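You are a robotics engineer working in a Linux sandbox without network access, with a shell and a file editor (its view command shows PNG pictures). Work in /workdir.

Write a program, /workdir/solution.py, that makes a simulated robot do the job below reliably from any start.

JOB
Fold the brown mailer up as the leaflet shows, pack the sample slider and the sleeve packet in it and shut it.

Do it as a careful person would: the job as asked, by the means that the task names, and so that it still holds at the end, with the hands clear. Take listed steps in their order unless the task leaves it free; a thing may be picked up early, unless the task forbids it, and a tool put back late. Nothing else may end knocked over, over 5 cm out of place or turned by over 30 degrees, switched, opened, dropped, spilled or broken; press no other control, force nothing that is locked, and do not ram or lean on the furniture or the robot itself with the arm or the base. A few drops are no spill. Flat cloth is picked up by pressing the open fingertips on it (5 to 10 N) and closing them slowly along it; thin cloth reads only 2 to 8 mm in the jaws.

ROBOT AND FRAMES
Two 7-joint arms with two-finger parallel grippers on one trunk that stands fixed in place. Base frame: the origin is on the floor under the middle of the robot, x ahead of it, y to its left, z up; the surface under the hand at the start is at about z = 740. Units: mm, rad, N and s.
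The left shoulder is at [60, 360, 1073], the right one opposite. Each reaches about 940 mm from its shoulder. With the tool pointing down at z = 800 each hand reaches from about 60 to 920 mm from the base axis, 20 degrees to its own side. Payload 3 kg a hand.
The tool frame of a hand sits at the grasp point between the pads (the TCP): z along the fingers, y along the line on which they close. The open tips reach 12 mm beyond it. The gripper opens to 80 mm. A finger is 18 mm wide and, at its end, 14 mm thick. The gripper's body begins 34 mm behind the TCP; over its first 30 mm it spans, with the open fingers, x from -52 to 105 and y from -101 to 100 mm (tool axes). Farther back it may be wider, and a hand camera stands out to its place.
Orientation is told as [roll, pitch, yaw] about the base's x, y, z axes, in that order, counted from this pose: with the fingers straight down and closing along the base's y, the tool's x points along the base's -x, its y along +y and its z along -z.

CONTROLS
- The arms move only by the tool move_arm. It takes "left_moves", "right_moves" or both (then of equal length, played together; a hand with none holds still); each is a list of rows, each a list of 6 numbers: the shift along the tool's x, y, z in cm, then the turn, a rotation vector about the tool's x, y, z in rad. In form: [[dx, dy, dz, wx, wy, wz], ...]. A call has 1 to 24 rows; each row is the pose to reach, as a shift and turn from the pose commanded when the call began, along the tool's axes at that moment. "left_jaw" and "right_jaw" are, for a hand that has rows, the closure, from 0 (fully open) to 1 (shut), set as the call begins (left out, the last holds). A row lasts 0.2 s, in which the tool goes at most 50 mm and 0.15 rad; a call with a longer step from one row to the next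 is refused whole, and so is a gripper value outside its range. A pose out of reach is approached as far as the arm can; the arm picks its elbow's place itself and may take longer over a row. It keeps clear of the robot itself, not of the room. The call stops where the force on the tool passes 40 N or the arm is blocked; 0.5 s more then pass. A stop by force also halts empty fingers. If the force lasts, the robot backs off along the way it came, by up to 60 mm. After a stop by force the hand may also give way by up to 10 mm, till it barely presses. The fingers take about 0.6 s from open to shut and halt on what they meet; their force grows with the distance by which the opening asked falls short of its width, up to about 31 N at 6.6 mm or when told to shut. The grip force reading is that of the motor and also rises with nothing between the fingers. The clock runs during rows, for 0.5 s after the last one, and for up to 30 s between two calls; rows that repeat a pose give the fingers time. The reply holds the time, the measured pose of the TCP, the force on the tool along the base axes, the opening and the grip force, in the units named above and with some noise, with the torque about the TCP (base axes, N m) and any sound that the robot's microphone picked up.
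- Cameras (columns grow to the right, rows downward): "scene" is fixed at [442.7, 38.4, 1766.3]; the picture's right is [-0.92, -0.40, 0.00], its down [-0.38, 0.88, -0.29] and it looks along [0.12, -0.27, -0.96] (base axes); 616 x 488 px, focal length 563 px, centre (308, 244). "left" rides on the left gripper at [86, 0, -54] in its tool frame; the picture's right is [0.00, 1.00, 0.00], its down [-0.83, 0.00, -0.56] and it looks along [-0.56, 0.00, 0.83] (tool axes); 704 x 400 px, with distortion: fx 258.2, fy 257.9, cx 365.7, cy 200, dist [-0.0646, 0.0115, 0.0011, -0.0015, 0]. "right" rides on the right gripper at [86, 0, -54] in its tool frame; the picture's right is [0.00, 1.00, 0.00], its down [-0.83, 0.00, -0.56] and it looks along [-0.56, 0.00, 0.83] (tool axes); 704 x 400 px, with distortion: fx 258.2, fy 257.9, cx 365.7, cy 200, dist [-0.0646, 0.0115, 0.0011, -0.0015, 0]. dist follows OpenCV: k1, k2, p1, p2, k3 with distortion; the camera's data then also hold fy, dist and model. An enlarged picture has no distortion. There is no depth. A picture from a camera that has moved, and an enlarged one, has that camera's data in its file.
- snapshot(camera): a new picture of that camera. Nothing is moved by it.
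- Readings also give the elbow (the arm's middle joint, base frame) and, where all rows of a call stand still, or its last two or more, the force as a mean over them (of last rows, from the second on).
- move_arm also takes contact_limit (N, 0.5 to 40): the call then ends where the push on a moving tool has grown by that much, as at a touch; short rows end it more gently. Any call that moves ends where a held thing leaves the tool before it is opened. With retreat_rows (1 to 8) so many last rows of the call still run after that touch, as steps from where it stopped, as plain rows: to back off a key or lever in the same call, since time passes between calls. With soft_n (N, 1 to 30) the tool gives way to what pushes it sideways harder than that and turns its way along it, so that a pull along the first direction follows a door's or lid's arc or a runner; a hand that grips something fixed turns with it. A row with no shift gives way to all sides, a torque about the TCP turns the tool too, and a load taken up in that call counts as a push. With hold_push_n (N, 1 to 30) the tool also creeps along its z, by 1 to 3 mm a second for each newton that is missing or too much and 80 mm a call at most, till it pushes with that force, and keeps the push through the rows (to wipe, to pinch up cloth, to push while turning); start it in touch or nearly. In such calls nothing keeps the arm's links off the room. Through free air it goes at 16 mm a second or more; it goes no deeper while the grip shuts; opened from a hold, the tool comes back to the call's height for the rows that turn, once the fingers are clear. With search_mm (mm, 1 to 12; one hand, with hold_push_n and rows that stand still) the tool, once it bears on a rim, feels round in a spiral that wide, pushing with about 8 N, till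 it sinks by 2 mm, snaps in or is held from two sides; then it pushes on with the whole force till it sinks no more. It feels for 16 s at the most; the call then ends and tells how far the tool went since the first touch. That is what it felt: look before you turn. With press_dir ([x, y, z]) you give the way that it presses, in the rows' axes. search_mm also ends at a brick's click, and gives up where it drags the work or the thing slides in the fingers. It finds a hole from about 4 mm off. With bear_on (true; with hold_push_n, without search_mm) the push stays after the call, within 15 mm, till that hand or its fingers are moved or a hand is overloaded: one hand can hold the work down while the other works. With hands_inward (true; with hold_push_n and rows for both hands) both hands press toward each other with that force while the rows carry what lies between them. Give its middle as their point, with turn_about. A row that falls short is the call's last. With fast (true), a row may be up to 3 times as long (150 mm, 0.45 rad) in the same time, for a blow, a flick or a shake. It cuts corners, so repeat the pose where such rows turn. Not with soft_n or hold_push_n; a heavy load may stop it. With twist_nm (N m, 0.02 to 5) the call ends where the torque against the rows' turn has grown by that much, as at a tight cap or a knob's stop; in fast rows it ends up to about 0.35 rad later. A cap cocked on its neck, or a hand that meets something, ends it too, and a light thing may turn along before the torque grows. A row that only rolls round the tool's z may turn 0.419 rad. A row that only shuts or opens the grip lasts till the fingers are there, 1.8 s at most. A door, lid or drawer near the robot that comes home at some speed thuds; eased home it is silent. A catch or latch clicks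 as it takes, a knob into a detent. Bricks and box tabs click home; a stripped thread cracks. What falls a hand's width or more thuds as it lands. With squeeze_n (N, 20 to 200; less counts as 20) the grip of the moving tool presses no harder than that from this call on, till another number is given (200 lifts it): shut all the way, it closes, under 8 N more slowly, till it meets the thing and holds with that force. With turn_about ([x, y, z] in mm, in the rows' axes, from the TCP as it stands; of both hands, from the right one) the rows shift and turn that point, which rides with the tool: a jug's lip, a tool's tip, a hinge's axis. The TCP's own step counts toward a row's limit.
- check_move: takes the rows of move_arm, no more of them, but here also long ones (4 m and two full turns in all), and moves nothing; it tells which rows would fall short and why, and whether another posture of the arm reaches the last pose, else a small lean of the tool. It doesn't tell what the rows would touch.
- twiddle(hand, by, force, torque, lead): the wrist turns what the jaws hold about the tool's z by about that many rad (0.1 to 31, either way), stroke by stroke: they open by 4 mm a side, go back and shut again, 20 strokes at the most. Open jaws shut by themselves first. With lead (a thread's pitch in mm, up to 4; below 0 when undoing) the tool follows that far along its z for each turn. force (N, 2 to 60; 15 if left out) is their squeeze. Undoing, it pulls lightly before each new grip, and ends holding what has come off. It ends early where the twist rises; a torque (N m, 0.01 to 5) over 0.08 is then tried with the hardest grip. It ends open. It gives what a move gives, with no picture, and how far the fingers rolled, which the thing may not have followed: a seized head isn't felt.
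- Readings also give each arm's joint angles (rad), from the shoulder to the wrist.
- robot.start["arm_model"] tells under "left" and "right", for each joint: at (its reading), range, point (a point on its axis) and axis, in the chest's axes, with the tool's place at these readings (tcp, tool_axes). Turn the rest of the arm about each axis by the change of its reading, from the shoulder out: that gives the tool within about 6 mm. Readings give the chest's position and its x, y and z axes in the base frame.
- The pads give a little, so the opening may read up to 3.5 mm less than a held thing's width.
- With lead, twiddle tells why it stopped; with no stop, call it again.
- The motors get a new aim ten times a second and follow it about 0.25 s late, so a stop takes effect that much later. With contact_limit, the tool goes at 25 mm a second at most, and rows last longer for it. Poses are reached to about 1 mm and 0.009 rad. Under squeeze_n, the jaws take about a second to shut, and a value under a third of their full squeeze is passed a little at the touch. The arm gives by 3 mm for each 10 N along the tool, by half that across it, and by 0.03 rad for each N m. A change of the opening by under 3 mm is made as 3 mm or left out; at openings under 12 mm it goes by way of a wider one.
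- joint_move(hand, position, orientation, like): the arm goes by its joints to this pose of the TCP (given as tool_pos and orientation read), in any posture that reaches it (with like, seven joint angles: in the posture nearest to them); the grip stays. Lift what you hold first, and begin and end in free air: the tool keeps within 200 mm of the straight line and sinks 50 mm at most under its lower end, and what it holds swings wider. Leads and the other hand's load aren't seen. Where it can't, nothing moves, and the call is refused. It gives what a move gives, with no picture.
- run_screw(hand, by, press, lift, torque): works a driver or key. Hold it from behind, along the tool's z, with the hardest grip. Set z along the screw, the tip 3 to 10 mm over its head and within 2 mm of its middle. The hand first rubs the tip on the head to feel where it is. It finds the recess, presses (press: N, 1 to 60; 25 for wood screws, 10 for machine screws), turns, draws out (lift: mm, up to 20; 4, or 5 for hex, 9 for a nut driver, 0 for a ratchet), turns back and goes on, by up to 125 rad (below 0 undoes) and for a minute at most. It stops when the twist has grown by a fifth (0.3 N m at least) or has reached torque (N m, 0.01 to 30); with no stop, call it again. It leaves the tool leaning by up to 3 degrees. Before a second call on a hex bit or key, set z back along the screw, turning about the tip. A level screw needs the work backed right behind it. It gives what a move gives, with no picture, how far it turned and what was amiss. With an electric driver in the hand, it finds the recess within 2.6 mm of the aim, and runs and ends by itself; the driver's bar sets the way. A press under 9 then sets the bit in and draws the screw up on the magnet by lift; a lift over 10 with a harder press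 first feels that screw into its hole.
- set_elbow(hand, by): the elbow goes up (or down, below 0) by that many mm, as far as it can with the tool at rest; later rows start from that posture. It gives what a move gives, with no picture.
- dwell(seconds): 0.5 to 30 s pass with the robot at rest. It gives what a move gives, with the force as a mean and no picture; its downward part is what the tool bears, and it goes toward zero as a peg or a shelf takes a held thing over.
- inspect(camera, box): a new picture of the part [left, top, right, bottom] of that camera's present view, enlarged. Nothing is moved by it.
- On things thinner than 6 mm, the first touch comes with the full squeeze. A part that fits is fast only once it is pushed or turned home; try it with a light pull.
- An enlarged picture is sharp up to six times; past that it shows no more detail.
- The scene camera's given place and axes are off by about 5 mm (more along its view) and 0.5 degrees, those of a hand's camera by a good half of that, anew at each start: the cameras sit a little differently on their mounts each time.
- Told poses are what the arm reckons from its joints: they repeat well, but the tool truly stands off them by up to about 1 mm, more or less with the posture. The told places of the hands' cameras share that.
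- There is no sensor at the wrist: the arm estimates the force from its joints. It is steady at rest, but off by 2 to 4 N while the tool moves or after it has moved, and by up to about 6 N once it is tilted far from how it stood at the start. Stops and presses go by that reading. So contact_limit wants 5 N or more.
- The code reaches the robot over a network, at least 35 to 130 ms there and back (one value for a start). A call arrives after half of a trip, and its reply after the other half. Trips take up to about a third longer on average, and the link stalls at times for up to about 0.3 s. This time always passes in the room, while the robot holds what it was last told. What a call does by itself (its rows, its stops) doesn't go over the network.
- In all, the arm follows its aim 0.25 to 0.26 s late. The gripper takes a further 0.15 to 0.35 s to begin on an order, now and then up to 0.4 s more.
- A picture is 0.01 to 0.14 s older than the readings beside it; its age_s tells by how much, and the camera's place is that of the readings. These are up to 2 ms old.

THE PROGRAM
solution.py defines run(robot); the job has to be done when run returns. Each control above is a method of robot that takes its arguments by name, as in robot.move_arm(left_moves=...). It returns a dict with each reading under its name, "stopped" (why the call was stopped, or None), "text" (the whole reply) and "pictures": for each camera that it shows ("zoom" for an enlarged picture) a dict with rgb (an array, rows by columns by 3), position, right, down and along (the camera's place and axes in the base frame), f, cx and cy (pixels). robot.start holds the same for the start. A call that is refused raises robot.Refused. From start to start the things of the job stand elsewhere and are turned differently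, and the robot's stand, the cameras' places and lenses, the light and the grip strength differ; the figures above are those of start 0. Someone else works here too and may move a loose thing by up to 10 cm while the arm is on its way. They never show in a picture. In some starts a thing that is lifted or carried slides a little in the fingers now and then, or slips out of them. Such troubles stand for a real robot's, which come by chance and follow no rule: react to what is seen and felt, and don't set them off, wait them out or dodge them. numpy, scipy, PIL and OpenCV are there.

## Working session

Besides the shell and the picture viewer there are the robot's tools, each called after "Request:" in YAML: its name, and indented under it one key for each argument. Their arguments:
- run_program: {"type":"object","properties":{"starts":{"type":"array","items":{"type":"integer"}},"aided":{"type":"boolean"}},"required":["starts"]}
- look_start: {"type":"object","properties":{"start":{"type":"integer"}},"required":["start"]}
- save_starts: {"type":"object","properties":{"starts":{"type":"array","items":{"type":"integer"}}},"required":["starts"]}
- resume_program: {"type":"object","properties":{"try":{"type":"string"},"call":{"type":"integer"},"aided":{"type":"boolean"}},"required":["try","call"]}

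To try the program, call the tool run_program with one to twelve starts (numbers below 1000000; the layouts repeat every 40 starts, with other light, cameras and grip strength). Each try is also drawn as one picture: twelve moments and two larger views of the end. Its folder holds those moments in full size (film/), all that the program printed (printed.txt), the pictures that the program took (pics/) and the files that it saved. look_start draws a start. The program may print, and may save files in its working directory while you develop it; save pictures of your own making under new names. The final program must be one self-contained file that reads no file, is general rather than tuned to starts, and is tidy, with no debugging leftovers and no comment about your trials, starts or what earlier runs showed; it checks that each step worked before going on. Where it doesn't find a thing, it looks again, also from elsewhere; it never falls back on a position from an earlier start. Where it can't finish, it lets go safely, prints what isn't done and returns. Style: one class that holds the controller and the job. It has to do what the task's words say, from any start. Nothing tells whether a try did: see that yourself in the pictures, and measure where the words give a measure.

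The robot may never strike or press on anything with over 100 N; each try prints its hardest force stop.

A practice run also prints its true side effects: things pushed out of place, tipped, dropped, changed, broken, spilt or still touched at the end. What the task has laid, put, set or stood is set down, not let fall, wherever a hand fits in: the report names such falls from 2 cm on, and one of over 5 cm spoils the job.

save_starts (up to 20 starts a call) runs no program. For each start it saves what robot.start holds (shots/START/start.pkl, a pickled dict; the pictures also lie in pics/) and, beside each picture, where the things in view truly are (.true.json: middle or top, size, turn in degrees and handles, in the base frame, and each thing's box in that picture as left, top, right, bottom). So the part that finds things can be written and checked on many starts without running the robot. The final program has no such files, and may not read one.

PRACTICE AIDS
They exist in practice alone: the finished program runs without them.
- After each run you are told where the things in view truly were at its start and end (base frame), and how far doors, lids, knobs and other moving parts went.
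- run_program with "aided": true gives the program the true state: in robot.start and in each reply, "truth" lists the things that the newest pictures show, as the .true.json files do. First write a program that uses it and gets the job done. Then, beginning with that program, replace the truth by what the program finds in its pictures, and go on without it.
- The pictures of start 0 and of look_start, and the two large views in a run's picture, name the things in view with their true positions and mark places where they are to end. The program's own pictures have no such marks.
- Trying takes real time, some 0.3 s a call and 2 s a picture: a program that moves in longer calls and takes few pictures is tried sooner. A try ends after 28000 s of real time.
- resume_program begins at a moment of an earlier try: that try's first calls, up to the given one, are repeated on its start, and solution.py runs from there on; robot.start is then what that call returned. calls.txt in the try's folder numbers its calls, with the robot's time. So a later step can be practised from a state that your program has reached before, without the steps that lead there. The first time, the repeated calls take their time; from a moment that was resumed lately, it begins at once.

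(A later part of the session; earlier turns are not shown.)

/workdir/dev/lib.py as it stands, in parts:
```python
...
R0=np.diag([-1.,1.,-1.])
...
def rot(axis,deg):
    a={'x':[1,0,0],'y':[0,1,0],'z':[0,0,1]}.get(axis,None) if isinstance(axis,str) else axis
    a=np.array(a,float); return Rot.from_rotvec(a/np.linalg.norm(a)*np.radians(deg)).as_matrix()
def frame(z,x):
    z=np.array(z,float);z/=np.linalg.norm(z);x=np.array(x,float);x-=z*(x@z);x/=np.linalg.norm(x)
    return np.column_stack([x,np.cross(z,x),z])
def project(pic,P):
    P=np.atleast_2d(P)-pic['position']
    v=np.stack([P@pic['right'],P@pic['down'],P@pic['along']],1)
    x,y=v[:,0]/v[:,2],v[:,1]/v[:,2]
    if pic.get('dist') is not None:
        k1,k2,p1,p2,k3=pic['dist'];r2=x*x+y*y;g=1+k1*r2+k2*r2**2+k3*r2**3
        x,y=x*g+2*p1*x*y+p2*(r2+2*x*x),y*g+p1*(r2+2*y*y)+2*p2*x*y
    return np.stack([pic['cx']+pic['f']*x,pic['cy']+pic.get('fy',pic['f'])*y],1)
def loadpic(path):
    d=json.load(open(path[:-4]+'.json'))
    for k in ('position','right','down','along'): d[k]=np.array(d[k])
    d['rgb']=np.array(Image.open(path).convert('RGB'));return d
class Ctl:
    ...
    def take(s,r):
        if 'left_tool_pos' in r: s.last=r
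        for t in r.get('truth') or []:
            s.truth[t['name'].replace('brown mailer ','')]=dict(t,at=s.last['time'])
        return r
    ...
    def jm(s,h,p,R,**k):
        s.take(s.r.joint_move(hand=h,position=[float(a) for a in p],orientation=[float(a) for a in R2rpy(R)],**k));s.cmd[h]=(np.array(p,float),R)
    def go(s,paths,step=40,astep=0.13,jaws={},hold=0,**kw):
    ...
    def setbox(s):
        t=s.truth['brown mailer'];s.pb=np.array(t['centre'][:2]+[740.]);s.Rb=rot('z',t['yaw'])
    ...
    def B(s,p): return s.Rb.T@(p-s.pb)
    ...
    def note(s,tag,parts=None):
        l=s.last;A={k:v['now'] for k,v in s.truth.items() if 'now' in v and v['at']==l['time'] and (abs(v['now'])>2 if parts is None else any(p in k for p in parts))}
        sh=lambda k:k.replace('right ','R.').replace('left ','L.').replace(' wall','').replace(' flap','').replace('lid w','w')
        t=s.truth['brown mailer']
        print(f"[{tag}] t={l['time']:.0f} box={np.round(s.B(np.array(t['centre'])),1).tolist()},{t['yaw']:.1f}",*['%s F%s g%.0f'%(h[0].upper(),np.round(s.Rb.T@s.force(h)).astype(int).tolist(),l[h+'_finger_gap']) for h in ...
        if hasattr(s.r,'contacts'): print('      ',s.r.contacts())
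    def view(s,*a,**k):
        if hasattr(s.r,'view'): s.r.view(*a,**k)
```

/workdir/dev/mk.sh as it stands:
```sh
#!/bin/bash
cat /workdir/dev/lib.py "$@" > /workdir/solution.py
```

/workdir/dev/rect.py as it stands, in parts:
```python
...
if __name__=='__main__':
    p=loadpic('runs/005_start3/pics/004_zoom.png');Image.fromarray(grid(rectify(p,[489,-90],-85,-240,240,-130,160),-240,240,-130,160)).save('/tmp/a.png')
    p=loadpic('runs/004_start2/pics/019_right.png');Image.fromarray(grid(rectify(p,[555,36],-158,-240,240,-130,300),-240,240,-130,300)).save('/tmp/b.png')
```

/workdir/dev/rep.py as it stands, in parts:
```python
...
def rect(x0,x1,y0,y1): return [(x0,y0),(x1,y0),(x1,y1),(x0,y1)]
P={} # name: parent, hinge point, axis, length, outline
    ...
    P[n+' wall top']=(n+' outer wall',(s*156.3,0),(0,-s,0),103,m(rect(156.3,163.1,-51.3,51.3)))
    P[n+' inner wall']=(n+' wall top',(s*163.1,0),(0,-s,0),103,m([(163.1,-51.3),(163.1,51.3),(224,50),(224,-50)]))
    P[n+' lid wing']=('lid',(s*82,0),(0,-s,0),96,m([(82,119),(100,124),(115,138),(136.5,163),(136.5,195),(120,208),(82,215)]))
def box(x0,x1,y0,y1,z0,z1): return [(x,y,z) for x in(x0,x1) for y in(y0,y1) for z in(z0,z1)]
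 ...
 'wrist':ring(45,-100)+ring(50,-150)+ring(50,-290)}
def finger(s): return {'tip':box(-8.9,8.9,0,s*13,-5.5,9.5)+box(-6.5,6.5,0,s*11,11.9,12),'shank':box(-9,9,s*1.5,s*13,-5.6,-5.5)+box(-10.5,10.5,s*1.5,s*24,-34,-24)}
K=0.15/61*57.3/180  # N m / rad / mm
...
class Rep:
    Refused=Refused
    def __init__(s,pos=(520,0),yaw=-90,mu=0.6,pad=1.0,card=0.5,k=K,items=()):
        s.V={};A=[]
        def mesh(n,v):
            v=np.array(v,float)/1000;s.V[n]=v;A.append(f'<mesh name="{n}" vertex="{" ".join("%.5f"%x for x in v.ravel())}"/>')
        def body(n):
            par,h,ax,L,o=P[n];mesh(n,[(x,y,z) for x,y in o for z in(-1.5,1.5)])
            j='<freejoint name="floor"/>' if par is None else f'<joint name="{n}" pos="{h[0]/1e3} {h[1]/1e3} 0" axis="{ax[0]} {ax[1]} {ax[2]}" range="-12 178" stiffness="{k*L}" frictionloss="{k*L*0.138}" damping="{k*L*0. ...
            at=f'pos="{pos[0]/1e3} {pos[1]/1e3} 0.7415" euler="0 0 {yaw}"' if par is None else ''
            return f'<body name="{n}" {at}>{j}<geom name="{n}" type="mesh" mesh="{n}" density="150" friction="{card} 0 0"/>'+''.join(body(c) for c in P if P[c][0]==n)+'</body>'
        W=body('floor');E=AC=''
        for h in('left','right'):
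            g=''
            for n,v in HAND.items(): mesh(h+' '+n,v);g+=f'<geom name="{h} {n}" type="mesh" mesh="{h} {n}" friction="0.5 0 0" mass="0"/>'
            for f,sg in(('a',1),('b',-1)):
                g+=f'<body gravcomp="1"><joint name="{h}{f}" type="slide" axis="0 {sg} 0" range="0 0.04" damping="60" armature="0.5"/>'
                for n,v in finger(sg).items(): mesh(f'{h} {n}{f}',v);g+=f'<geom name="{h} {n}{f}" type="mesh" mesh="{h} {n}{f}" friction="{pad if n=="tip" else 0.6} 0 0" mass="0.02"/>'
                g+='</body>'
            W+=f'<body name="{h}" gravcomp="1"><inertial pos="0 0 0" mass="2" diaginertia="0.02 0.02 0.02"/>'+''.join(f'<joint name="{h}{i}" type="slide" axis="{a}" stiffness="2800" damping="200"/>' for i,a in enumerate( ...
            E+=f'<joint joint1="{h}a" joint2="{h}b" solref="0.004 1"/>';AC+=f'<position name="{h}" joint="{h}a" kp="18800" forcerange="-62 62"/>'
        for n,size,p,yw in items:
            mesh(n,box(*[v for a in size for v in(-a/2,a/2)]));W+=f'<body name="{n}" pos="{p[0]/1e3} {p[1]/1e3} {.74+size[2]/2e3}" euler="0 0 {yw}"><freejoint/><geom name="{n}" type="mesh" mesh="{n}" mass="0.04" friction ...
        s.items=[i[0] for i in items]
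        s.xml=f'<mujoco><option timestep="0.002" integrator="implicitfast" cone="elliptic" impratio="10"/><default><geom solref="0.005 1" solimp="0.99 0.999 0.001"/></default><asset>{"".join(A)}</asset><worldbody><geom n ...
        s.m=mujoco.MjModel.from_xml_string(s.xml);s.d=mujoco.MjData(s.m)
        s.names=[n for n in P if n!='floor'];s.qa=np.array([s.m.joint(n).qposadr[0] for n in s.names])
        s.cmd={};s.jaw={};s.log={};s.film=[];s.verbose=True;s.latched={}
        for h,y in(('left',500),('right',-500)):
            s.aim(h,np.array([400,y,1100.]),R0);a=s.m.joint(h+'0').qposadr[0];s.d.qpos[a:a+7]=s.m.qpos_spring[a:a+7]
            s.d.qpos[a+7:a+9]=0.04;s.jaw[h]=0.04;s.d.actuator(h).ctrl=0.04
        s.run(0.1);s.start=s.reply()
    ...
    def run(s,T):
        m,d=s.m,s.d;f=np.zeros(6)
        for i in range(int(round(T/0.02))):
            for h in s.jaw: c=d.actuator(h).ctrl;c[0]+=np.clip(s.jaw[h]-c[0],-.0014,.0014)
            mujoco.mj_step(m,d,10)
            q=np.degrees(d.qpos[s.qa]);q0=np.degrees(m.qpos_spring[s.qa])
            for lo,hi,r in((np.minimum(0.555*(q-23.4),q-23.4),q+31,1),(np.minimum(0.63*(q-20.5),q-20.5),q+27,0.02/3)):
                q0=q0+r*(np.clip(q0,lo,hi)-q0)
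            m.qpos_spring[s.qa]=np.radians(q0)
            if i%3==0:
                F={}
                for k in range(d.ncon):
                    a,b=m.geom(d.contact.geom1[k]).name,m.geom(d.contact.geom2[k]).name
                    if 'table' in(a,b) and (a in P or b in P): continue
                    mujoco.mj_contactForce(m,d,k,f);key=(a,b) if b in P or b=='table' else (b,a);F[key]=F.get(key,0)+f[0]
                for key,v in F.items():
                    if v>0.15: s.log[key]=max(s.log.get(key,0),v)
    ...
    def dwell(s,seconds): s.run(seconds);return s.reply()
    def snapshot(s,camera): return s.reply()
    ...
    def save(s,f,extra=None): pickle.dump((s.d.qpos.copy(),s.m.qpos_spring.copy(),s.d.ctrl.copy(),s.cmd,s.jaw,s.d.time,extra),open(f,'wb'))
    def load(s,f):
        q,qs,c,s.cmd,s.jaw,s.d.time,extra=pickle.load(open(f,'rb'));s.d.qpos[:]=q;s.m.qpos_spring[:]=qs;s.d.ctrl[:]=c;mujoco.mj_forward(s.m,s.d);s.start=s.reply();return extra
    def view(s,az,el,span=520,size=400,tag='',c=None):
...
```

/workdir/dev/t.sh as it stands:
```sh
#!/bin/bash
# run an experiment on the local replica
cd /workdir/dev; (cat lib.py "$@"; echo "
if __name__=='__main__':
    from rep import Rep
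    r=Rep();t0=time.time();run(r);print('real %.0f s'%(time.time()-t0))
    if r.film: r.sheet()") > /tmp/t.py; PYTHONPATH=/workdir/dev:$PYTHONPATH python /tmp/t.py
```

View /tmp/rep.png

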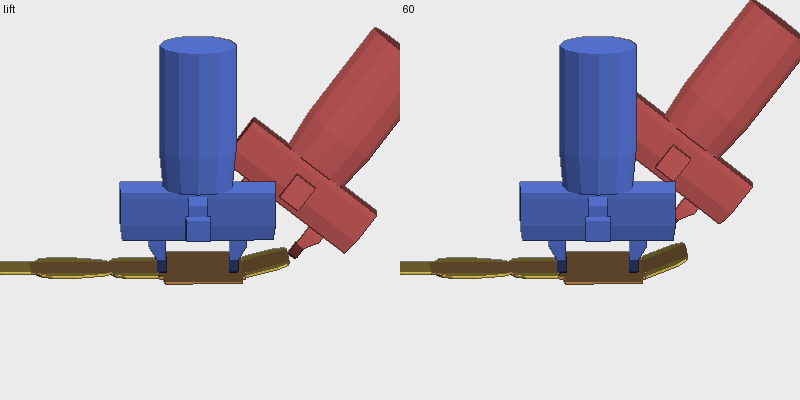

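```bash
cd /workdir; cat > /tmp/sheet.py <<'EOF'
import sys;sys.path.insert(0,'/workdir/dev')
from lib import *
import glob
ims=[]
for k in range(40):
    p=loadpic(glob.glob(f'/workdir/shots/{k}/pics/*scene.png')[0])
    xs=np.arange(1150,50,-5.);ys=np.arange(620,-620,-5.)
    X,Y=np.meshgrid(xs,ys,indexing='ij');uv=project(p,np.c_[X.ravel(),Y.ravel(),np.full(X.size,740)]).astype(np.float32)
    im=cv2.remap(p['rgb'],uv[:,0].reshape(X.shape),uv[:,1].reshape(X.shape),cv2.INTER_LINEAR)
    for x in(300,400,500): cv2.line(im,(0,int((1150-x)/5)),(247,int((1150-x)/5)),(255,0,0) if x!=400 else (0,255,0),1)
    cv2.putText(im,str(k),(3,14),0,.5,(255,255,0),1);ims.append(im)
Image.fromarray(np.vstack([np.hstack(ims[i*8:i*8+8]) for i in range(5)])).save('/tmp/a.png')
EOF
python /tmp/sheet.py
```

```text
(no output)
```

View /tmp/a.png

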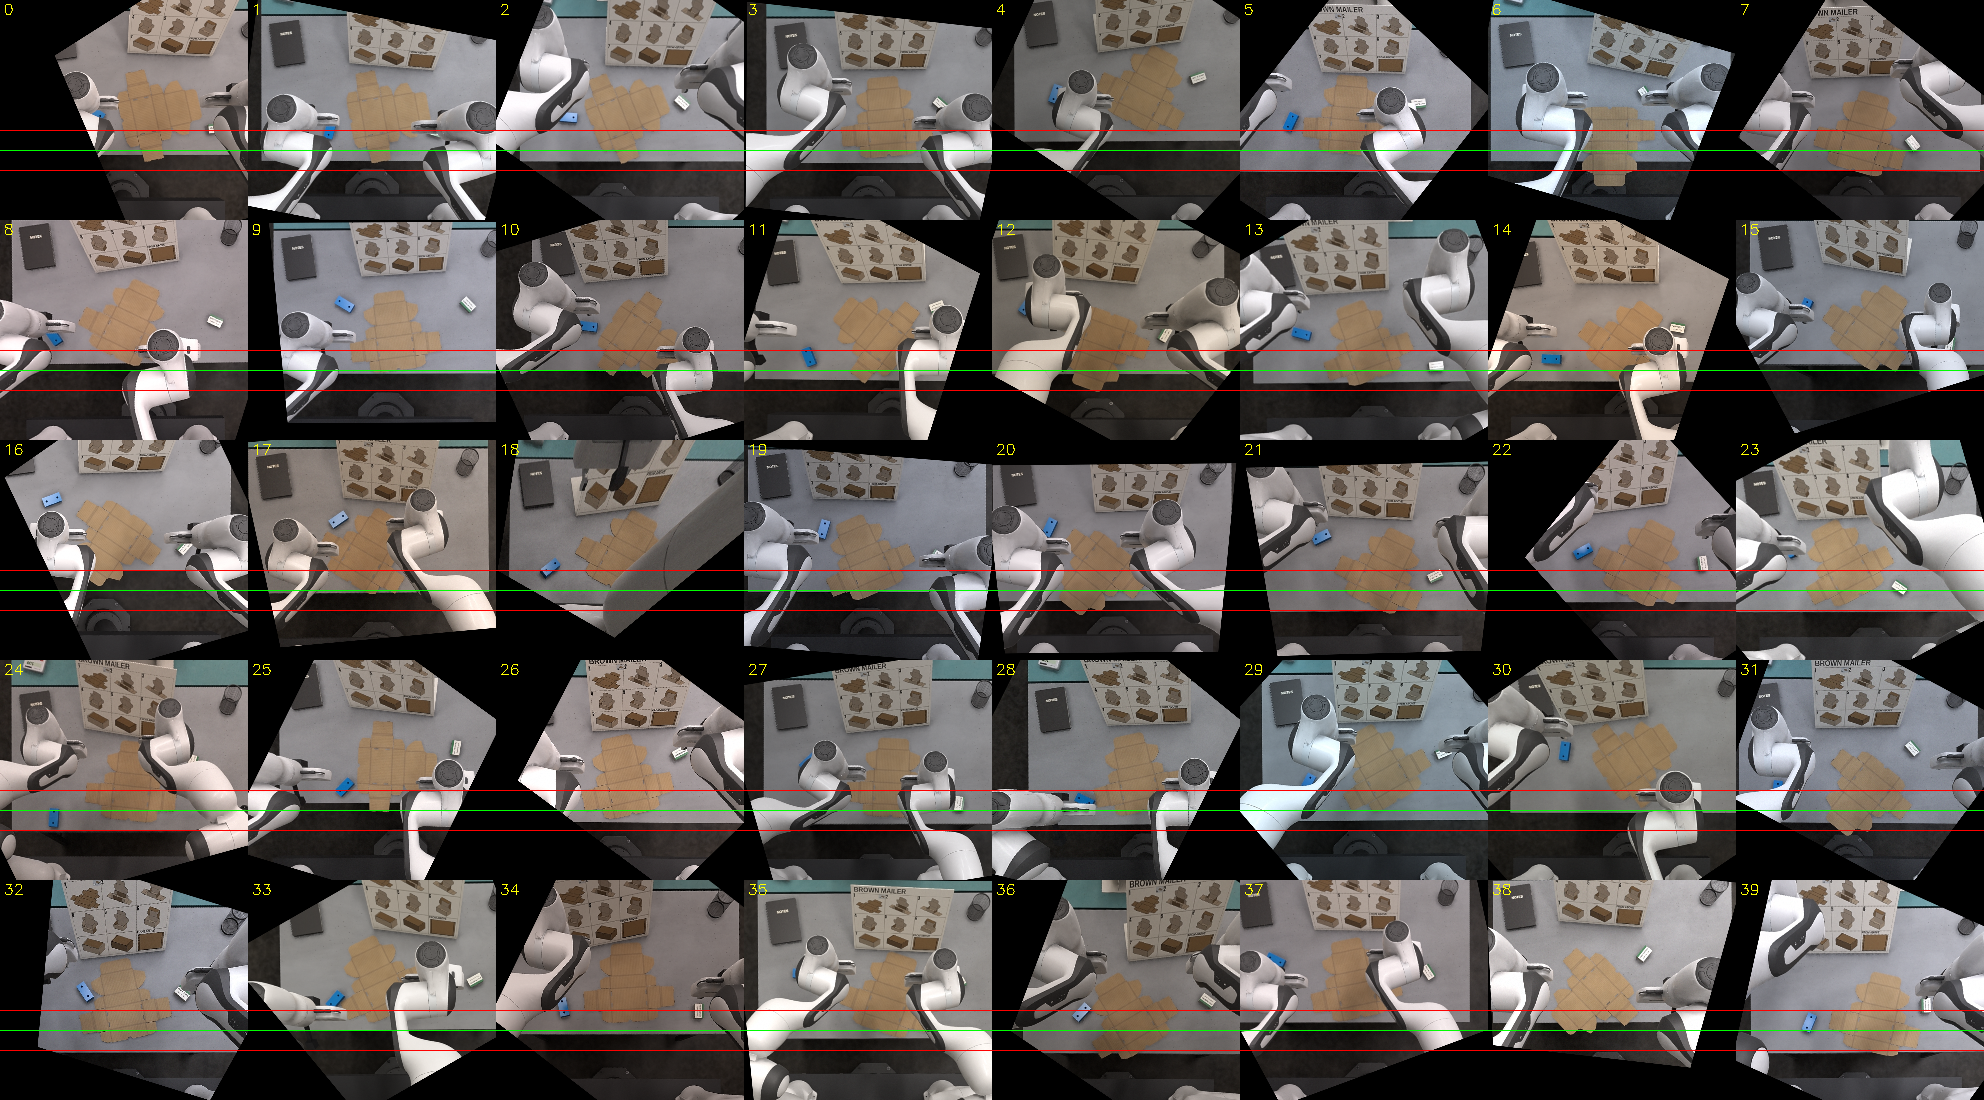

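```bash
cd /workdir; cat > dev/st.py <<'EOF'
def D(a): return np.radians(a)
def cs(a): return np.cos(D(a)),np.sin(D(a))
def V(*a): return np.array(a,float)
HN={1:'right',-1:'left'}
def mirror(s,p,R):
    M=np.diag([s,1.,1.]);return M@np.array(p,float),M@R@np.diag([1.,s,1.])
def path(c,s,poses,jaw=None,**k):
    "poses are given for the right hand, in the box frame"
    h=HN[s];return c.go({h:[c.P(*mirror(s,p,R)) for p,R in poses]},jaws={} if jaw is None else {h:jaw},**k)
def jump(c,s,p,R): c.jm(HN[s],*c.P(*mirror(s,p,R)))
DOWN=frame([0,0,-1],[1,0,0])          # closing along box y, camera outward
def lean(a): return rot('y',a)@DOWN   # wrist leans outward
def wallgrip(th,psi,x=45,r=52,beta=0,dz=0,comp=0):
    "hand on the front wall while the floor stands at th about the back crease"
    ct,st=cs(th);cp,sp=cs(psi)
    q=V(x,54-(108-comp)*ct-r*cp,1.5+dz+(108-comp)*st+r*sp)
    return q,rot('x',90-psi)@lean(beta)
def backfold(c):
    jump(c,-1,V(60,175,120),lean(30));jump(c,1,V(45,-170,120),rot('x',55)@DOWN)
    path(c,-1,[(V(60,175,25),lean(30))],jaw=1);path(c,-1,[(V(60,175,11.5),lean(30))],step=3)
    q,R=wallgrip(0,35)
    path(c,1,[(q+V(0,-40,0),R),(q,R)],jaw=0);c.note('at');c.view(90,5,tag='at')
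    path(c,1,[(q,R)],jaw=1,hold=5);c.note('pinch');c.view(90,5,tag='pinch')
    path(c,1,[wallgrip(0,a) for a in (45,60,75,90)]);c.note('up')
    path(c,1,[wallgrip(t,90,comp=min(2,t/15)) for t in range(5,86,8)]);c.note('85');c.view(90,5,tag='85')
    path(c,-1,[(V(60,175,30),lean(30)),(V(250,175,130),lean(30))]);c.note('free')
    path(c,1,[wallgrip(t,max(90,t-10),comp=2) for t in range(90,146,5)]);c.note('145');c.view(90,5,tag='145')
    c.take(c.r.dwell(seconds=9));c.note('held')
    path(c,1,[wallgrip(t,max(90,t-10),comp=1) for t in list(range(140,0,-10))+[0]]);c.note('back');c.view(90,5,tag='back')
def hold_side(c,s):
    path(c,s,[(V(180,0,120),DOWN)],jaw=0);path(c,s,[(V(180,0,22),DOWN)]);path(c,s,[(V(180,0,9.5),DOWN)],step=3)
def frontfold(c):
    hold_side(c,-1);c.note('hold')
    path(c,1,[wallgrip(0,90)],jaw=0.4,hold=3)
    path(c,1,[(V(45,-54,110),DOWN)]);c.note('let go')
    def pt(a,r=50):
        ca,sa=cs(a);R=rot('x',max(0,min(30,85-a)))@DOWN
        return V(30,-54-r*ca-1.5*sa,1.5+r*sa-1.5*ca)-R@V(0,-51.5,11.5)*np.sign(-R[1,1]*1.)*1 if 0 else V(30,-54-r*ca-1.5*sa,1.5+r*sa-1.5*ca)-R@V(0,51.5,11.5),R
    path(c,1,[(V(30,-150,110),DOWN),pt(35)],jaw=0);c.note('before')
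    path(c,1,[pt(a) for a in range(45,146,10)],step=12);c.note('over');c.view(90,5,tag='over')
    c.take(c.r.dwell(seconds=9))
    path(c,1,[pt(a) for a in range(135,60,-15)]);c.note('off');c.view(60,30,tag='off')
EOF
cat > dev/e4.py <<'EOF'
def run(robot):
    c=Ctl(robot);c.setbox();backfold(c);c.setbox();frontfold(c)
    if hasattr(robot,'save'): robot.save('/tmp/s1.pkl')
EOF
python - <<'EOF'
import re
s=open('/workdir/dev/rep.py').read()
s=s.replace('''<geom name="table" type="plane" size="2 2 1" pos="0 0 0.74" friction="{mu} 0 0"/>''','''<geom name="table" type="box" size=".5 .7 .02" pos="{edge/1e3+.5} 0 0.72" friction="{mu} 0 0"/>''').replace("k=K,items=()","k=K,items=(),edge=444")
open('/workdir/dev/rep.py','w').write(s)
EOF
dev/t.sh st.py e4.py
```

```text
[at] t=7 box=[0.0, 0.0, 1.7],-90.0 L F[0, 0, 14] g-0 R F[0, 0, 0] g80 
       L.tipb|L.tipa 30.5, L.tipa|lid 7.3, L.tipb|lid 7.8
[pinch] t=8 box=[-0.4, -2.8, 3.4],-90.3 L F[1, -3, 14] g-0 R F[-3, 4, 0] g3 front=33
       L.tipa|lid 10.7, L.tipb|lid 11.4, L.tipb|L.tipa 30.9, R.tipa|front 32.8, R.shanka|front 1.7, R.tipb|front 33.4
[up] t=11 box=[0.5, -1.8, 4.7],-90.0 L F[0, -1, 14] g-0 R F[1, -4, 1] g3 front=87 back=3
       R.tipa|front 34.0, R.tipb|front 33.4, L.tipa|lid 8.8, L.tipb|lid 7.3, L.tipb|L.tipa 30.5
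[85] t=14 box=[-0.3, 63.1, 71.6],-89.7 L F[0, 1, 14] g-0 R F[-1, -1, -1] g1 front=22 back=51 lid=18
       R.tipa|front 50.5, R.tipb|front 50.2, L.tipa|lid 21.8, L.tipb|lid 23.5, L.tipb|L.tipa 30.9, L.palm|L.outer 3.7
[free] t=16 box=[0.3, 80.8, 89.9],-90.1 L F[0, 0, 0] g-0 R F[0, 0, 0] g2 front=41 back=29 lid=9 tuck=6 L.outer=-2
       R.tipa|front 64.2, R.tipb|front 62.1, L.tipb|L.tipa 30.9, L.palm|L.outer 7.2, R.palm|front 30.3
[145] t=19 box=[0.3, 166.6, 51.8],-90.0 L F[0, 0, 0] g-0 R F[0, -16, 40] g13 front=86 back=66 tuck=5
       R.tipa|front 60.1, R.tipb|front 41.8, L.tipb|L.tipa 30.4, R.palm|front 31.4, R.shankb|front 12.4
[held] t=27 box=[0.4, 168.4, 50.7],-89.6 L F[0, 0, 0] g-0 R F[0, -17, 37] g12 front=86 back=64 tuck=5
       R.tipa|front 56.3, R.shankb|front 13.1, L.tipb|L.tipa 30.4
[back] t=32 box=[0.4, -0.5, 13.7],-90.0 L F[0, 0, 0] g-0 R F[0, -1, 1] g3 front=77 back=23 tuck=4
       R.tipa|front 51.8, R.shankb|front 24.8, L.tipb|L.tipa 30.4, R.palm|front 39.5, R.tipb|front 43.1
[hold] t=36 box=[-0.2, 1.6, 21.9],-89.9 L F[3, 0, 15] g80 R F[-3, 0, -3] g3 front=90 back=21 tuck=4 L.outer=-12 L.wall top=4 L.inner=10
       R.palm|front 31.8, R.tipa|front 46.1, R.tipb|front 38.6, L.tipb|L.tipa 23.2, L.tipb|L.inner 9.3, L.tipa|L.inner 7.8
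[let go] t=38 box=[-2.1, 2.5, 37.2],-89.7 L F[2, 0, 15] g80 R F[0, -1, -1] g48 front=66 back=21 tuck=4 L.outer=-2 L.wall top=6 L.inner=8
       R.palm|front 10.8, R.tipa|front 30.5, R.tipb|front 32.0, L.tipa|L.inner 9.2, L.tipb|L.inner 10.9, R.shanka|front 1.7
[before] t=40 box=[1.9, 2.5, 1.9],-89.7 L F[1, 0, 15] g80 R F[0, -1, 0] g80 front=49 back=17 lid=-3 tuck=4
       L.tipa|L.inner 7.5, L.tipb|L.inner 8.4, R.tipa|front 0.7
[over] t=44 box=[1.9, 11.1, 1.6],-87.4 L F[1, 2, 15] g80 R F[0, -8, 8] g80 front=140 back=18 lid=-3 tuck=4 R.front ear=-12 L.front ear=-12
       R.tipa|front 11.6, L.tipa|L.inner 8.1, L.tipb|L.inner 11.0, R.front ear|R.outer 10.3, floor|R.front ear 49.0, floor|L.front ear 49.0, L.front ear|L.outer 10.4
[off] t=54 box=[1.7, 12.4, 1.5],-87.0 L F[0, 1, 15] g80 R F[0, 0, 0] g80 front=82 back=18 lid=-3 tuck=3 R.front ear=-7 L.front ear=-7
       floor|R.front ear 48.5, floor|L.front ear 48.5, R.tipa|front 11.0, R.front ear|R.outer 2.5, L.front ear|L.outer 2.4, L.tipa|L.inner 7.4, L.tipb|L.inner 8.5
real 11 s
```

View /tmp/rep.png

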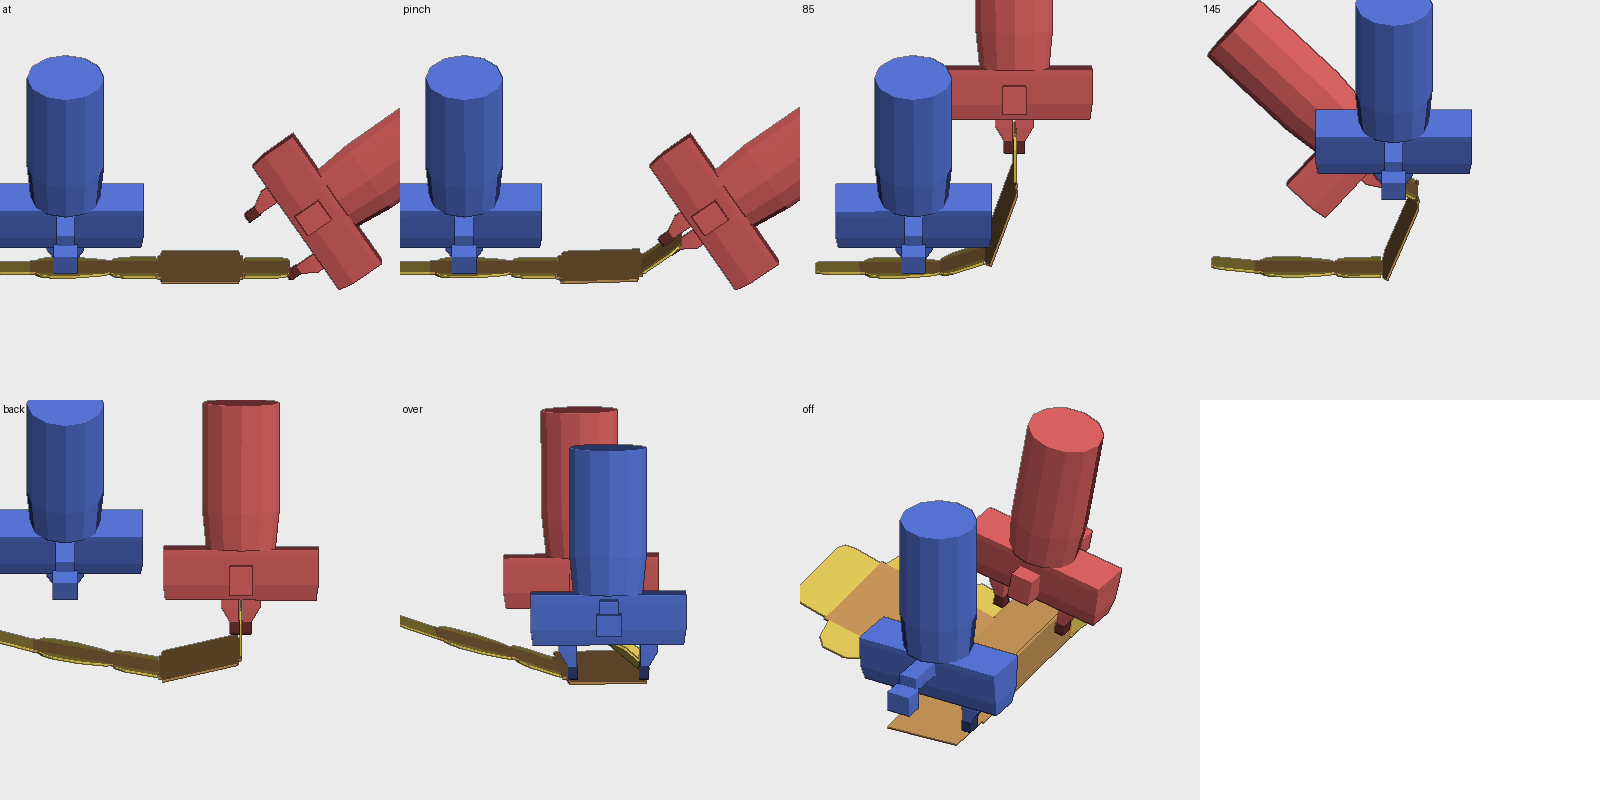

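```bash
cd /workdir; python - <<'EOF'
s=open('/workdir/dev/rep.py').read()
s=s.replace('''impratio="10"/>''','''impratio="10" noslip_iterations="3"><flag multiccd="enable"/></option>''')
s=s.replace('''<geom name="{n}" type="mesh" mesh="{n}" density="150"''','''<geom name="{n}" {shape(n)} density="150"''')
s=s.replace('''<geom name="{h} {n}{f}" type="mesh" mesh="{h} {n}{f}" ''','''<geom name="{h} {n}{f}" {shape(f"{h} {n}{f}")} ''')
s=s.replace('''        def body(n):''','''        def shape(n):
            v=s.V[n];lo,hi=v.min(0),v.max(0)
            if len(v)==8 and np.all(np.isclose(v,lo)|np.isclose(v,hi)): return 'type="box" pos="%f %f %f" size="%f %f %f"'%(*(lo+hi)/2,*(hi-lo)/2)
            return f'type="mesh" mesh="{n}"'
        def body(n):''')
s=s.replace("""{'tip':box(-8.9,8.9,0,s*13,-5.5,9.5)+box(-6.5,6.5,0,s*11,11.9,12),""","""{'tip':box(-8.5,8.5,0,s*12,-5.5,12),""")
s=s.replace("[(163.1,-51.3),(163.1,51.3),(224,50),(224,-50)]","rect(163.1,224,-50.5,50.5)")
s=s.replace("if 'table' in(a,b) and (a in P or b in P): continue","if 'table' in(a,b) and (a in P or b in P) or a[:-1]==b[:-1]: continue")
s=s.replace('solref="0.005 1" solimp="0.99 0.999 0.001"','solref="0.006 1" solimp="0.995 0.9995 0.001"')
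open('/workdir/dev/rep.py','w').write(s)
EOF
dev/t.sh st.py e4.py
```

```text
[at] t=7 box=[0.0, -0.0, 1.5],-90.0 L F[0, 0, 17] g-0 R F[0, 0, 0] g80 
       L.tipa|lid 8.5, L.tipb|lid 8.6
[pinch] t=8 box=[-0.2, -1.9, 3.5],-90.2 L F[0, -1, 17] g-0 R F[-2, 6, 0] g3 front=33
       L.tipa|lid 16.6, L.tipb|lid 15.7, R.tipa|front 29.2, R.shanka|front 6.5, R.tipb|front 32.9
[up] t=11 box=[-0.0, -1.7, 4.6],-90.1 L F[0, -1, 17] g-0 R F[0, -5, 1] g3 front=87 back=3
       R.tipa|front 33.4, R.tipb|front 32.8, L.tipa|lid 9.0, L.tipb|lid 8.3
[85] t=14 box=[0.1, 48.1, 59.4],-90.1 L F[0, -1, 17] g-0 R F[0, -2, 2] g3 front=5 back=82 lid=4
       R.tipa|front 33.3, R.tipb|front 29.8, L.tipa|lid 8.9, L.tipb|lid 8.2
[free] t=16 box=[0.0, 71.7, 65.6],-89.9 L F[0, 0, 0] g-0 R F[0, 0, 0] g3 front=30 back=50 lid=8
       R.tipa|front 32.2, R.tipb|front 31.0, L.tipa|lid 3.7, L.tipb|lid 3.0, L.palm|L.outer 2.1
[145] t=19 box=[0.0, 143.2, 52.7],-89.9 L F[0, 0, 0] g-0 R F[0, -8, 25] g18 front=107 back=70
       R.tipa|front 66.3, R.tipb|front 31.0, R.shankb|front 29.8
[held] t=27 box=[0.1, 143.4, 52.8],-89.9 L F[0, 0, 0] g-0 R F[0, -7, 24] g19 front=107 back=70
       R.tipa|front 52.8, R.tipb|front 12.2, R.shankb|front 19.0
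[back] t=32 box=[-0.1, 1.0, 2.8],-90.0 L F[0, 0, 0] g-0 R F[0, -1, 1] g3 front=88 back=30
       R.tipa|front 79.9, R.tipb|front 31.4, R.shankb|front 38.2
[hold] t=36 box=[0.0, 0.1, 3.4],-89.9 L F[0, 0, 15] g80 R F[0, 0, -1] g3 front=90 back=30
       R.tipa|front 31.3, R.tipb|front 30.9, L.tipb|L.inner 7.6, L.tipa|L.inner 7.6
[let go] t=38 box=[0.0, 0.2, 1.8],-89.9 L F[0, 0, 15] g80 R F[0, 0, 0] g48 front=62 back=28
       R.tipa|front 31.1, R.tipb|front 30.9, L.tipa|L.inner 7.9, L.tipb|L.inner 7.9, R.shanka|front 0.3
[before] t=40 box=[0.0, 0.2, 1.8],-89.9 L F[0, 0, 15] g80 R F[0, 0, 0] g80 front=62 back=28
       L.tipa|L.inner 7.6, L.tipb|L.inner 7.6
[over] t=44 box=[-0.4, 10.2, 1.5],-86.9 L F[1, 1, 15] g80 R F[-1, -9, 10] g80 front=138 back=28 R.front ear=-5 L.front ear=-5
       L.tipa|L.inner 20.8, L.tipb|L.inner 12.1, R.tipa|front 14.3, R.outer|R.front ear 17.6, floor|R.front ear 53.5, floor|L.front ear 53.5, L.outer|L.front ear 17.5
[off] t=54 box=[-0.9, 11.0, 1.5],-86.6 L F[1, 1, 15] g80 R F[0, 0, 0] g80 front=82 back=29 R.front ear=-6 L.front ear=-6
       floor|R.front ear 53.9, floor|L.front ear 53.9, R.tipa|front 13.7, R.outer|R.front ear 17.2, L.outer|L.front ear 17.1, L.tipa|L.inner 7.5, L.tipb|L.inner 8.0
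real 16 s
```

```bash
cd /workdir; python - <<'EOF'
s=open('/workdir/dev/st.py').read()
s=s.replace("V(60,175,","V(60,205,").replace("V(250,175,130)","V(250,205,130)")
s=s.replace("""[wallgrip(t,90,comp=min(2,t/15)) for t in range(5,86,8)]);c.note('85');c.view(90,5,tag='85')""","""[wallgrip(t,max(90,t-8),comp=min(2,t/15)) for t in range(8,113,8)]);c.note('112');c.view(90,5,tag='112')""")
s=s.replace("max(90,t-10),comp=2) for t in range(90,146,5)","max(90,t-8),comp=2) for t in range(118,143,6)").replace("max(90,t-10),comp=1","max(90,t-8),comp=1")
s=s.replace("return V(30,-54-r*ca-1.5*sa,1.5+r*sa-1.5*ca)-R@V(0,-51.5,11.5)*np.sign(-R[1,1]*1.)*1 if 0 else V(","return V(")
s=s.replace("range(45,146,10)","range(50,141,10)")
s=s.replace("[(V(60,205,11.5),lean(30))]","[(V(60,205,13),lean(30))]")
open('/workdir/dev/st.py','w').write(s)
EOF
dev/t.sh st.py e4.py | tail -22
python - <<'EOF'
import sys;sys.path.insert(0,'/workdir/dev')
from lib import *
import glob
out=[]
for k in range(40):
    f=glob.glob(f'/workdir/shots/{k}/pics/*scene.png')[0];p=loadpic(f)
    xs=np.arange(230,520,2.);ys=np.arange(-450,450,5.)
    X,Y=np.meshgrid(xs,ys,indexing='ij');uv=project(p,np.c_[X.ravel(),Y.ravel(),np.full(X.size,740)]).astype(np.float32)
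    im=cv2.remap(p['rgb'],uv[:,0].reshape(X.shape),uv[:,1].reshape(X.shape),cv2.INTER_LINEAR).astype(float).mean(2)+1
    g=np.clip(np.log(im[4:]/im[:-4]),-.5,.5).mean(1);xe=xs[2+g.argmax()]
    T={}
    for t in glob.glob(f'/workdir/shots/{k}/pics/*.true.json'):
        d=json.load(open(t));d=d if isinstance(d,list) else d.get('things',d)
        for e in d:T[e['name']]=e
    L=T.get('leaflet');B=T.get('brown mailer')
    if L:
        a=np.radians(L['yaw']);sz=L['size'];R=np.array([[np.cos(a),-np.sin(a)],[np.sin(a),np.cos(a)]])
        cor=np.array([[i*sz[0]/2,j*sz[1]/2] for i in(-1,1) for j in(-1,1)])@R.T+L['centre'][:2]
        out.append(f"{k}:e{xe:.0f} L+{cor[:,0].min()-xe:.0f} y{L['centre'][1]:.0f} b+{B['centre'][0]-xe:.0f},{B['centre'][1]:.0f},{B['yaw']:.0f}" if B else f'{k}')
print(' | '.join(out))
EOF
```

```text
       R.tipa|front 33.3, R.tipb|front 32.8, L.tipa|lid 6.6, L.tipb|lid 6.7
[112] t=14 box=[0.4, 73.2, 56.1],-89.9 L F[0, -1, 13] g-0 R F[0, -2, 2] g3 front=-8 back=108 lid=4
       R.tipa|front 33.4, R.tipb|front 29.9, L.tipa|lid 6.6, L.tipb|lid 7.0
[free] t=16 box=[0.3, 73.9, 56.0],-90.0 L F[0, 0, 0] g-0 R F[0, -1, 2] g3 front=-8 back=108 lid=4 L.front ear=-6
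       R.tipa|front 32.8, R.tipb|front 30.3, L.tipa|lid 2.0, L.tipb|lid 1.4, L.palm|L.front ear 1.9
[145] t=18 box=[0.2, 99.2, 45.0],-90.0 L F[0, 0, 0] g-0 R F[0, 1, 6] g2 front=-10 back=134 lid=12 L.front ear=-6
       R.tipa|front 45.5, R.tipb|front 41.6, R.outer|R.back ear 17.0, floor|R.back ear 24.9, floor|L.back ear 24.9, L.outer|L.back ear 16.8
[held] t=27 box=[-0.1, 100.1, 46.5],-90.0 L F[0, 0, 0] g-0 R F[-1, 0, 4] g3 front=-12 back=132 lid=14 R.back ear=-2 L.front ear=-6 L.back ear=-2
       floor|R.back ear 17.0, floor|L.back ear 17.0, R.tipa|front 40.0, R.tipb|front 36.8, R.outer|R.back ear 9.5, L.outer|L.back ear 9.3
[back] t=31 box=[0.2, 0.6, 7.2],-90.0 L F[0, 0, 0] g-0 R F[0, -1, 1] g3 front=84 back=67 L.front ear=-6
       floor|R.back ear 11.0, floor|L.back ear 11.0, R.tipa|front 40.5, R.tipb|front 31.5, R.outer|R.back ear 4.4, L.outer|L.back ear 4.2
[hold] t=35 box=[-0.5, 0.6, 11.6],-89.8 L F[1, -1, 15] g80 R F[-2, 0, -1] g3 front=90 back=67 L.front ear=-6 L.outer=-8 L.wall top=3 L.inner=5
       R.tipa|front 31.6, R.tipb|front 31.0, L.tipb|L.inner 7.6, L.tipa|L.inner 7.6
[let go] t=37 box=[0.2, 0.9, 3.2],-89.7 L F[1, -1, 15] g80 R F[0, 0, 0] g48 front=47 back=66 L.front ear=-6 L.outer=-4 L.inner=3
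       R.tipa|front 30.9, R.tipb|front 31.1, L.tipa|L.inner 8.0, L.tipb|L.inner 7.9, R.shanka|front 1.9, L.palm|L.lid wing 1.2
[before] t=40 box=[0.1, 1.0, 2.9],-89.7 L F[1, -1, 15] g80 R F[0, -1, 0] g80 front=50 back=66 L.front ear=-6 L.outer=-3 L.inner=3
       L.tipa|L.inner 7.7, L.tipb|L.inner 7.6, R.tipa|front 1.0
[over] t=43 box=[0.8, 11.0, 1.5],-86.9 L F[1, 2, 15] g80 R F[0, -8, 5] g80 front=135 back=52 lid=-4 R.front ear=-3 L.front ear=-6
       R.tipa|front 8.8, L.tipa|L.inner 15.5, L.tipb|L.inner 11.1, R.palm|lid 0.6, R.outer|R.front ear 11.0, floor|R.front ear 23.3, floor|L.front ear 22.8, L.outer|L.front ear 4.6
[off] t=53 box=[0.0, 11.7, 1.5],-86.6 L F[1, 2, 15] g80 R F[0, 0, 0] g80 front=80 back=58 lid=-4 R.front ear=-4 L.front ear=-6
       floor|R.front ear 23.2, floor|L.front ear 22.7, R.tipa|front 8.5, R.outer|R.front ear 10.8, L.outer|L.front ear 4.5, R.palm|lid 0.5, L.tipa|L.inner 8.1, L.tipb|L.inner 8.2
real 12 s
7:e296 L+451 y47 b+109,11,-106 | 21:e298 L+445 y-41 b+131,-72,-116 | 22:e340 L+432 y-42 b+132,-113,-117 | 30:e388 L+434 y35 b+237,-62,-146 | 34:e382 L+419 y92 b+185,-36,-87 | 39:e290 L+494 y76 b+117,-61,-103
```

```bash
cd /workdir; cat >> dev/st.py <<'EOF'
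def table_edge(p):
    xs=np.arange(230,520,2.);ys=np.arange(-450,450,5.)
    X,Y=np.meshgrid(xs,ys,indexing='ij');uv=project(p,np.c_[X.ravel(),Y.ravel(),np.full(X.size,740)]).astype(np.float32)
    im=cv2.remap(p['rgb'],uv[:,0].reshape(X.shape),uv[:,1].reshape(X.shape),cv2.INTER_LINEAR).astype(float).mean(2)+1
    g=np.clip(np.log(im[4:]/im[:-4]),-.5,.5).mean(1);return xs[2+g.argmax()]
def park(c):
    c.jm('left',V(350,600,1100),R0);c.jm('right',V(350,-600,1100),R0)
def drag(c,goal):
    c.setbox();yaw=c.truth['brown mailer']['yaw'];d=(-90-yaw+180)%360-180
    a=c.pb+V(0,0,11.5);b=V(*goal,751.5)
    c.jm('right',a+V(0,0,100),rot('z',-d/2)@R0)
    c.go({'right':[(a+V(0,0,10),rot('z',-d/2)@R0)]},jaws={'right':0});c.go({'right':[(a,rot('z',-d/2)@R0)]},step=3);c.note('press')
    c.go({'right':[(b,rot('z',d/2)@R0)]},step=10,astep=0.06);c.note('dragged')
    c.go({'right':[(b+V(0,0,150),rot('z',d/2)@R0)]});c.setbox();print(c.pb,c.truth['brown mailer']['yaw'])
EOF
cat > dev/e4.py <<'EOF'
def run(robot):
    c=Ctl(robot);park(c);xe=table_edge(c.take(robot.snapshot(camera='scene'))['pictures']['scene']);print('edge',xe)
    drag(c,(xe+76,0))
    backfold(c);c.setbox();frontfold(c)
EOF
dev/mk.sh dev/st.py dev/e4.py
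```

```text
(no output)
```

Request:
run_program:
  starts: [3]
  aided: true

```text
start 3: the program crashed; ended at 10 s after 7 calls; force stops 0; side effects: sample box is still touched; picture: runs/019_start3/film.png
truly, at the start (base frame, mm): brown mailer middle [489.0, -90.0, 741.0], turned -85.0 degrees; sample slider middle [486.0, 279.0, 749.0], turned 120.0 degrees; brown mailer inside top [493.0, -90.0, 743.0], turned -85.0 degrees; sleeve packet middle [628.0, -354.0, 749.0], turned -131.0 degrees; brown mailer right wall top middle [503.0, -249.0, 741.0], turned to 0.0 degrees (shut 90.0, open 0.0); brown mailer right outer wall middle [500.0, -215.0, 741.0], turned to -0.0 degrees (shut 90.0, open 0.0); brown mailer right inner wall middle [506.0, -283.0, 741.0], turned to 0.0 degrees (shut 90.0, open 0.0); brown mailer right front ear middle [415.0, -210.0, 741.0], turned to -0.0 degrees (shut 90.0, open 0.0); brown mailer left back ear middle [564.0, 30.0, 741.0], turned to 0.0 degrees (shut 90.0, open 0.0); brown mailer left lid wing middle [650.0, 29.0, 741.0], turned to 0.0 degrees (shut 90.0, open 0.0); brown mailer left inner wall middle [473.0, 103.0, 741.0], turned to 0.0 degrees (shut 90.0, open 0.0); brown mailer left wall top middle [476.0, 69.0, 741.0], turned to 0.0 degrees (shut 90.0, open 0.0); brown mailer right back ear middle [583.0, -196.0, 741.0], turned to 0.0 degrees (shut 90.0, open 0.0); brown mailer left outer wall middle [479.0, 35.0, 741.0], turned to -0.0 degrees (shut 90.0, open 0.0); brown mailer front wall middle [404.0, -97.0, 741.0], turned to 0.0 degrees (shut 90.0, open 0.0); brown mailer back wall middle [575.0, -83.0, 741.0], turned to -0.0 degrees (shut 90.0, open 0.0)
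truly, at the end (base frame, mm): brown mailer middle [489.0, -90.0, 741.0], turned -85.0 degrees; sample slider middle [486.0, 279.0, 749.0], turned 120.0 degrees; brown mailer inside top [493.0, -90.0, 743.0], turned -85.0 degrees; sleeve packet middle [628.0, -354.0, 749.0], turned -131.0 degrees; brown mailer front wall middle [405.0, -97.0, 742.0], turned to 0.0 degrees (shut 90.0, open 0.0); brown mailer back wall middle [575.0, -83.0, 741.0], turned to 0.0 degrees (shut 90.0, open 0.0); brown mailer left outer wall middle [479.0, 35.0, 741.0], turned to 0.0 degrees (shut 90.0, open 0.0); brown mailer right outer wall middle [500.0, -215.0, 741.0], turned to 0.0 degrees (shut 90.0, open 0.0); brown mailer left front ear middle [396.0, 16.0, 742.0], turned to 0.0 degrees (shut 90.0, open 0.0); brown mailer right front ear middle [415.0, -210.0, 742.0], turned to 0.0 degrees (shut 90.0, open 0.0); brown mailer left back ear middle [564.0, 30.0, 741.0], turned to 0.0 degrees (shut 90.0, open 0.0); brown mailer right back ear middle [583.0, -196.0, 741.0], turned to 0.0 degrees (shut 90.0, open 0.0); brown mailer left wall top middle [476.0, 69.0, 742.0], turned to -0.0 degrees (shut 90.0, open 0.0); brown mailer right wall top middle [503.0, -249.0, 741.0], turned to -0.0 degrees (shut 90.0, open 0.0); brown mailer lid middle [658.0, -76.0, 742.0], turned to -0.0 degrees (shut 90.0, open 0.0); brown mailer left inner wall middle [473.0, 103.0, 742.0], turned to -0.0 degrees (shut 90.0, open 0.0)
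truly, parts that move: brown mailer right wall top turns from 90 (shut) to 0 (open) degrees: 0 at the start, 0 to 0 on the way, -0 at the end; brown mailer right outer wall turns from 90 (shut) to 0 (open) degrees: -0 at the start, -0 to -0 on the way, 0 at the end; brown mailer right inner wall turns from 90 (shut) to 0 (open) degrees: 0 at the start, 0 to 0 on the way, 0 at the end; brown mailer right front ear turns from 90 (shut) to 0 (open) degrees: -0 at the start, -0 to -0 on the way, 0 at the end; brown mailer left back ear turns from 90 (shut) to 0 (open) degrees: 0 at the start, 0 to 0 on the way, 0 at the end; brown mailer left lid wing turns from 90 (shut) to 0 (open) degrees: 0 at the start, 0 to 0 on the way, 0 at the end; brown mailer left inner wall turns from 90 (shut) to 0 (open) degrees: 0 at the start, 0 to 0 on the way, -0 at the end; brown mailer left wall top turns from 90 (shut) to 0 (open) degrees: 0 at the start, 0 to 0 on the way, -0 at the end
edge 336.0
[press] t=10 box=[0.0, 0.0, 1.0],-85.0 L F[1, -1, 0] g80 R F[2, -2, 11] g80 
Traceback (most recent call last):
  File "solution.py", line 148, in run
    drag(c,(xe+76,0))
    ~~~~^^^^^^^^^^^^^
  File "solution.py", line 143, in drag
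    c.go({'right':[(a+V(0,0,10),rot('z',-d/2)@R0)]},jaws={'right':0});c.go({'right':[(a,rot('z',-d/2)@R0)]},step=3);c.note('press')
                                                                                                                    ~~~~~~^^^^^^^^^
  File "solution.py", line 87, in note
    if hasattr(s.r,'contacts'): print('      ',s.r.contacts())
                                               ~~~~~~~~~~~~^^
Refused: no such method
```

```bash
cd /workdir; sed -i "s/if hasattr(s.r,'contacts')/if type(s.r).__name__=='Rep'/; s/if hasattr(s.r,'view')/if type(s.r).__name__=='Rep'/" dev/lib.py; dev/mk.sh dev/st.py dev/e4.py
```

```text
(no output)
```

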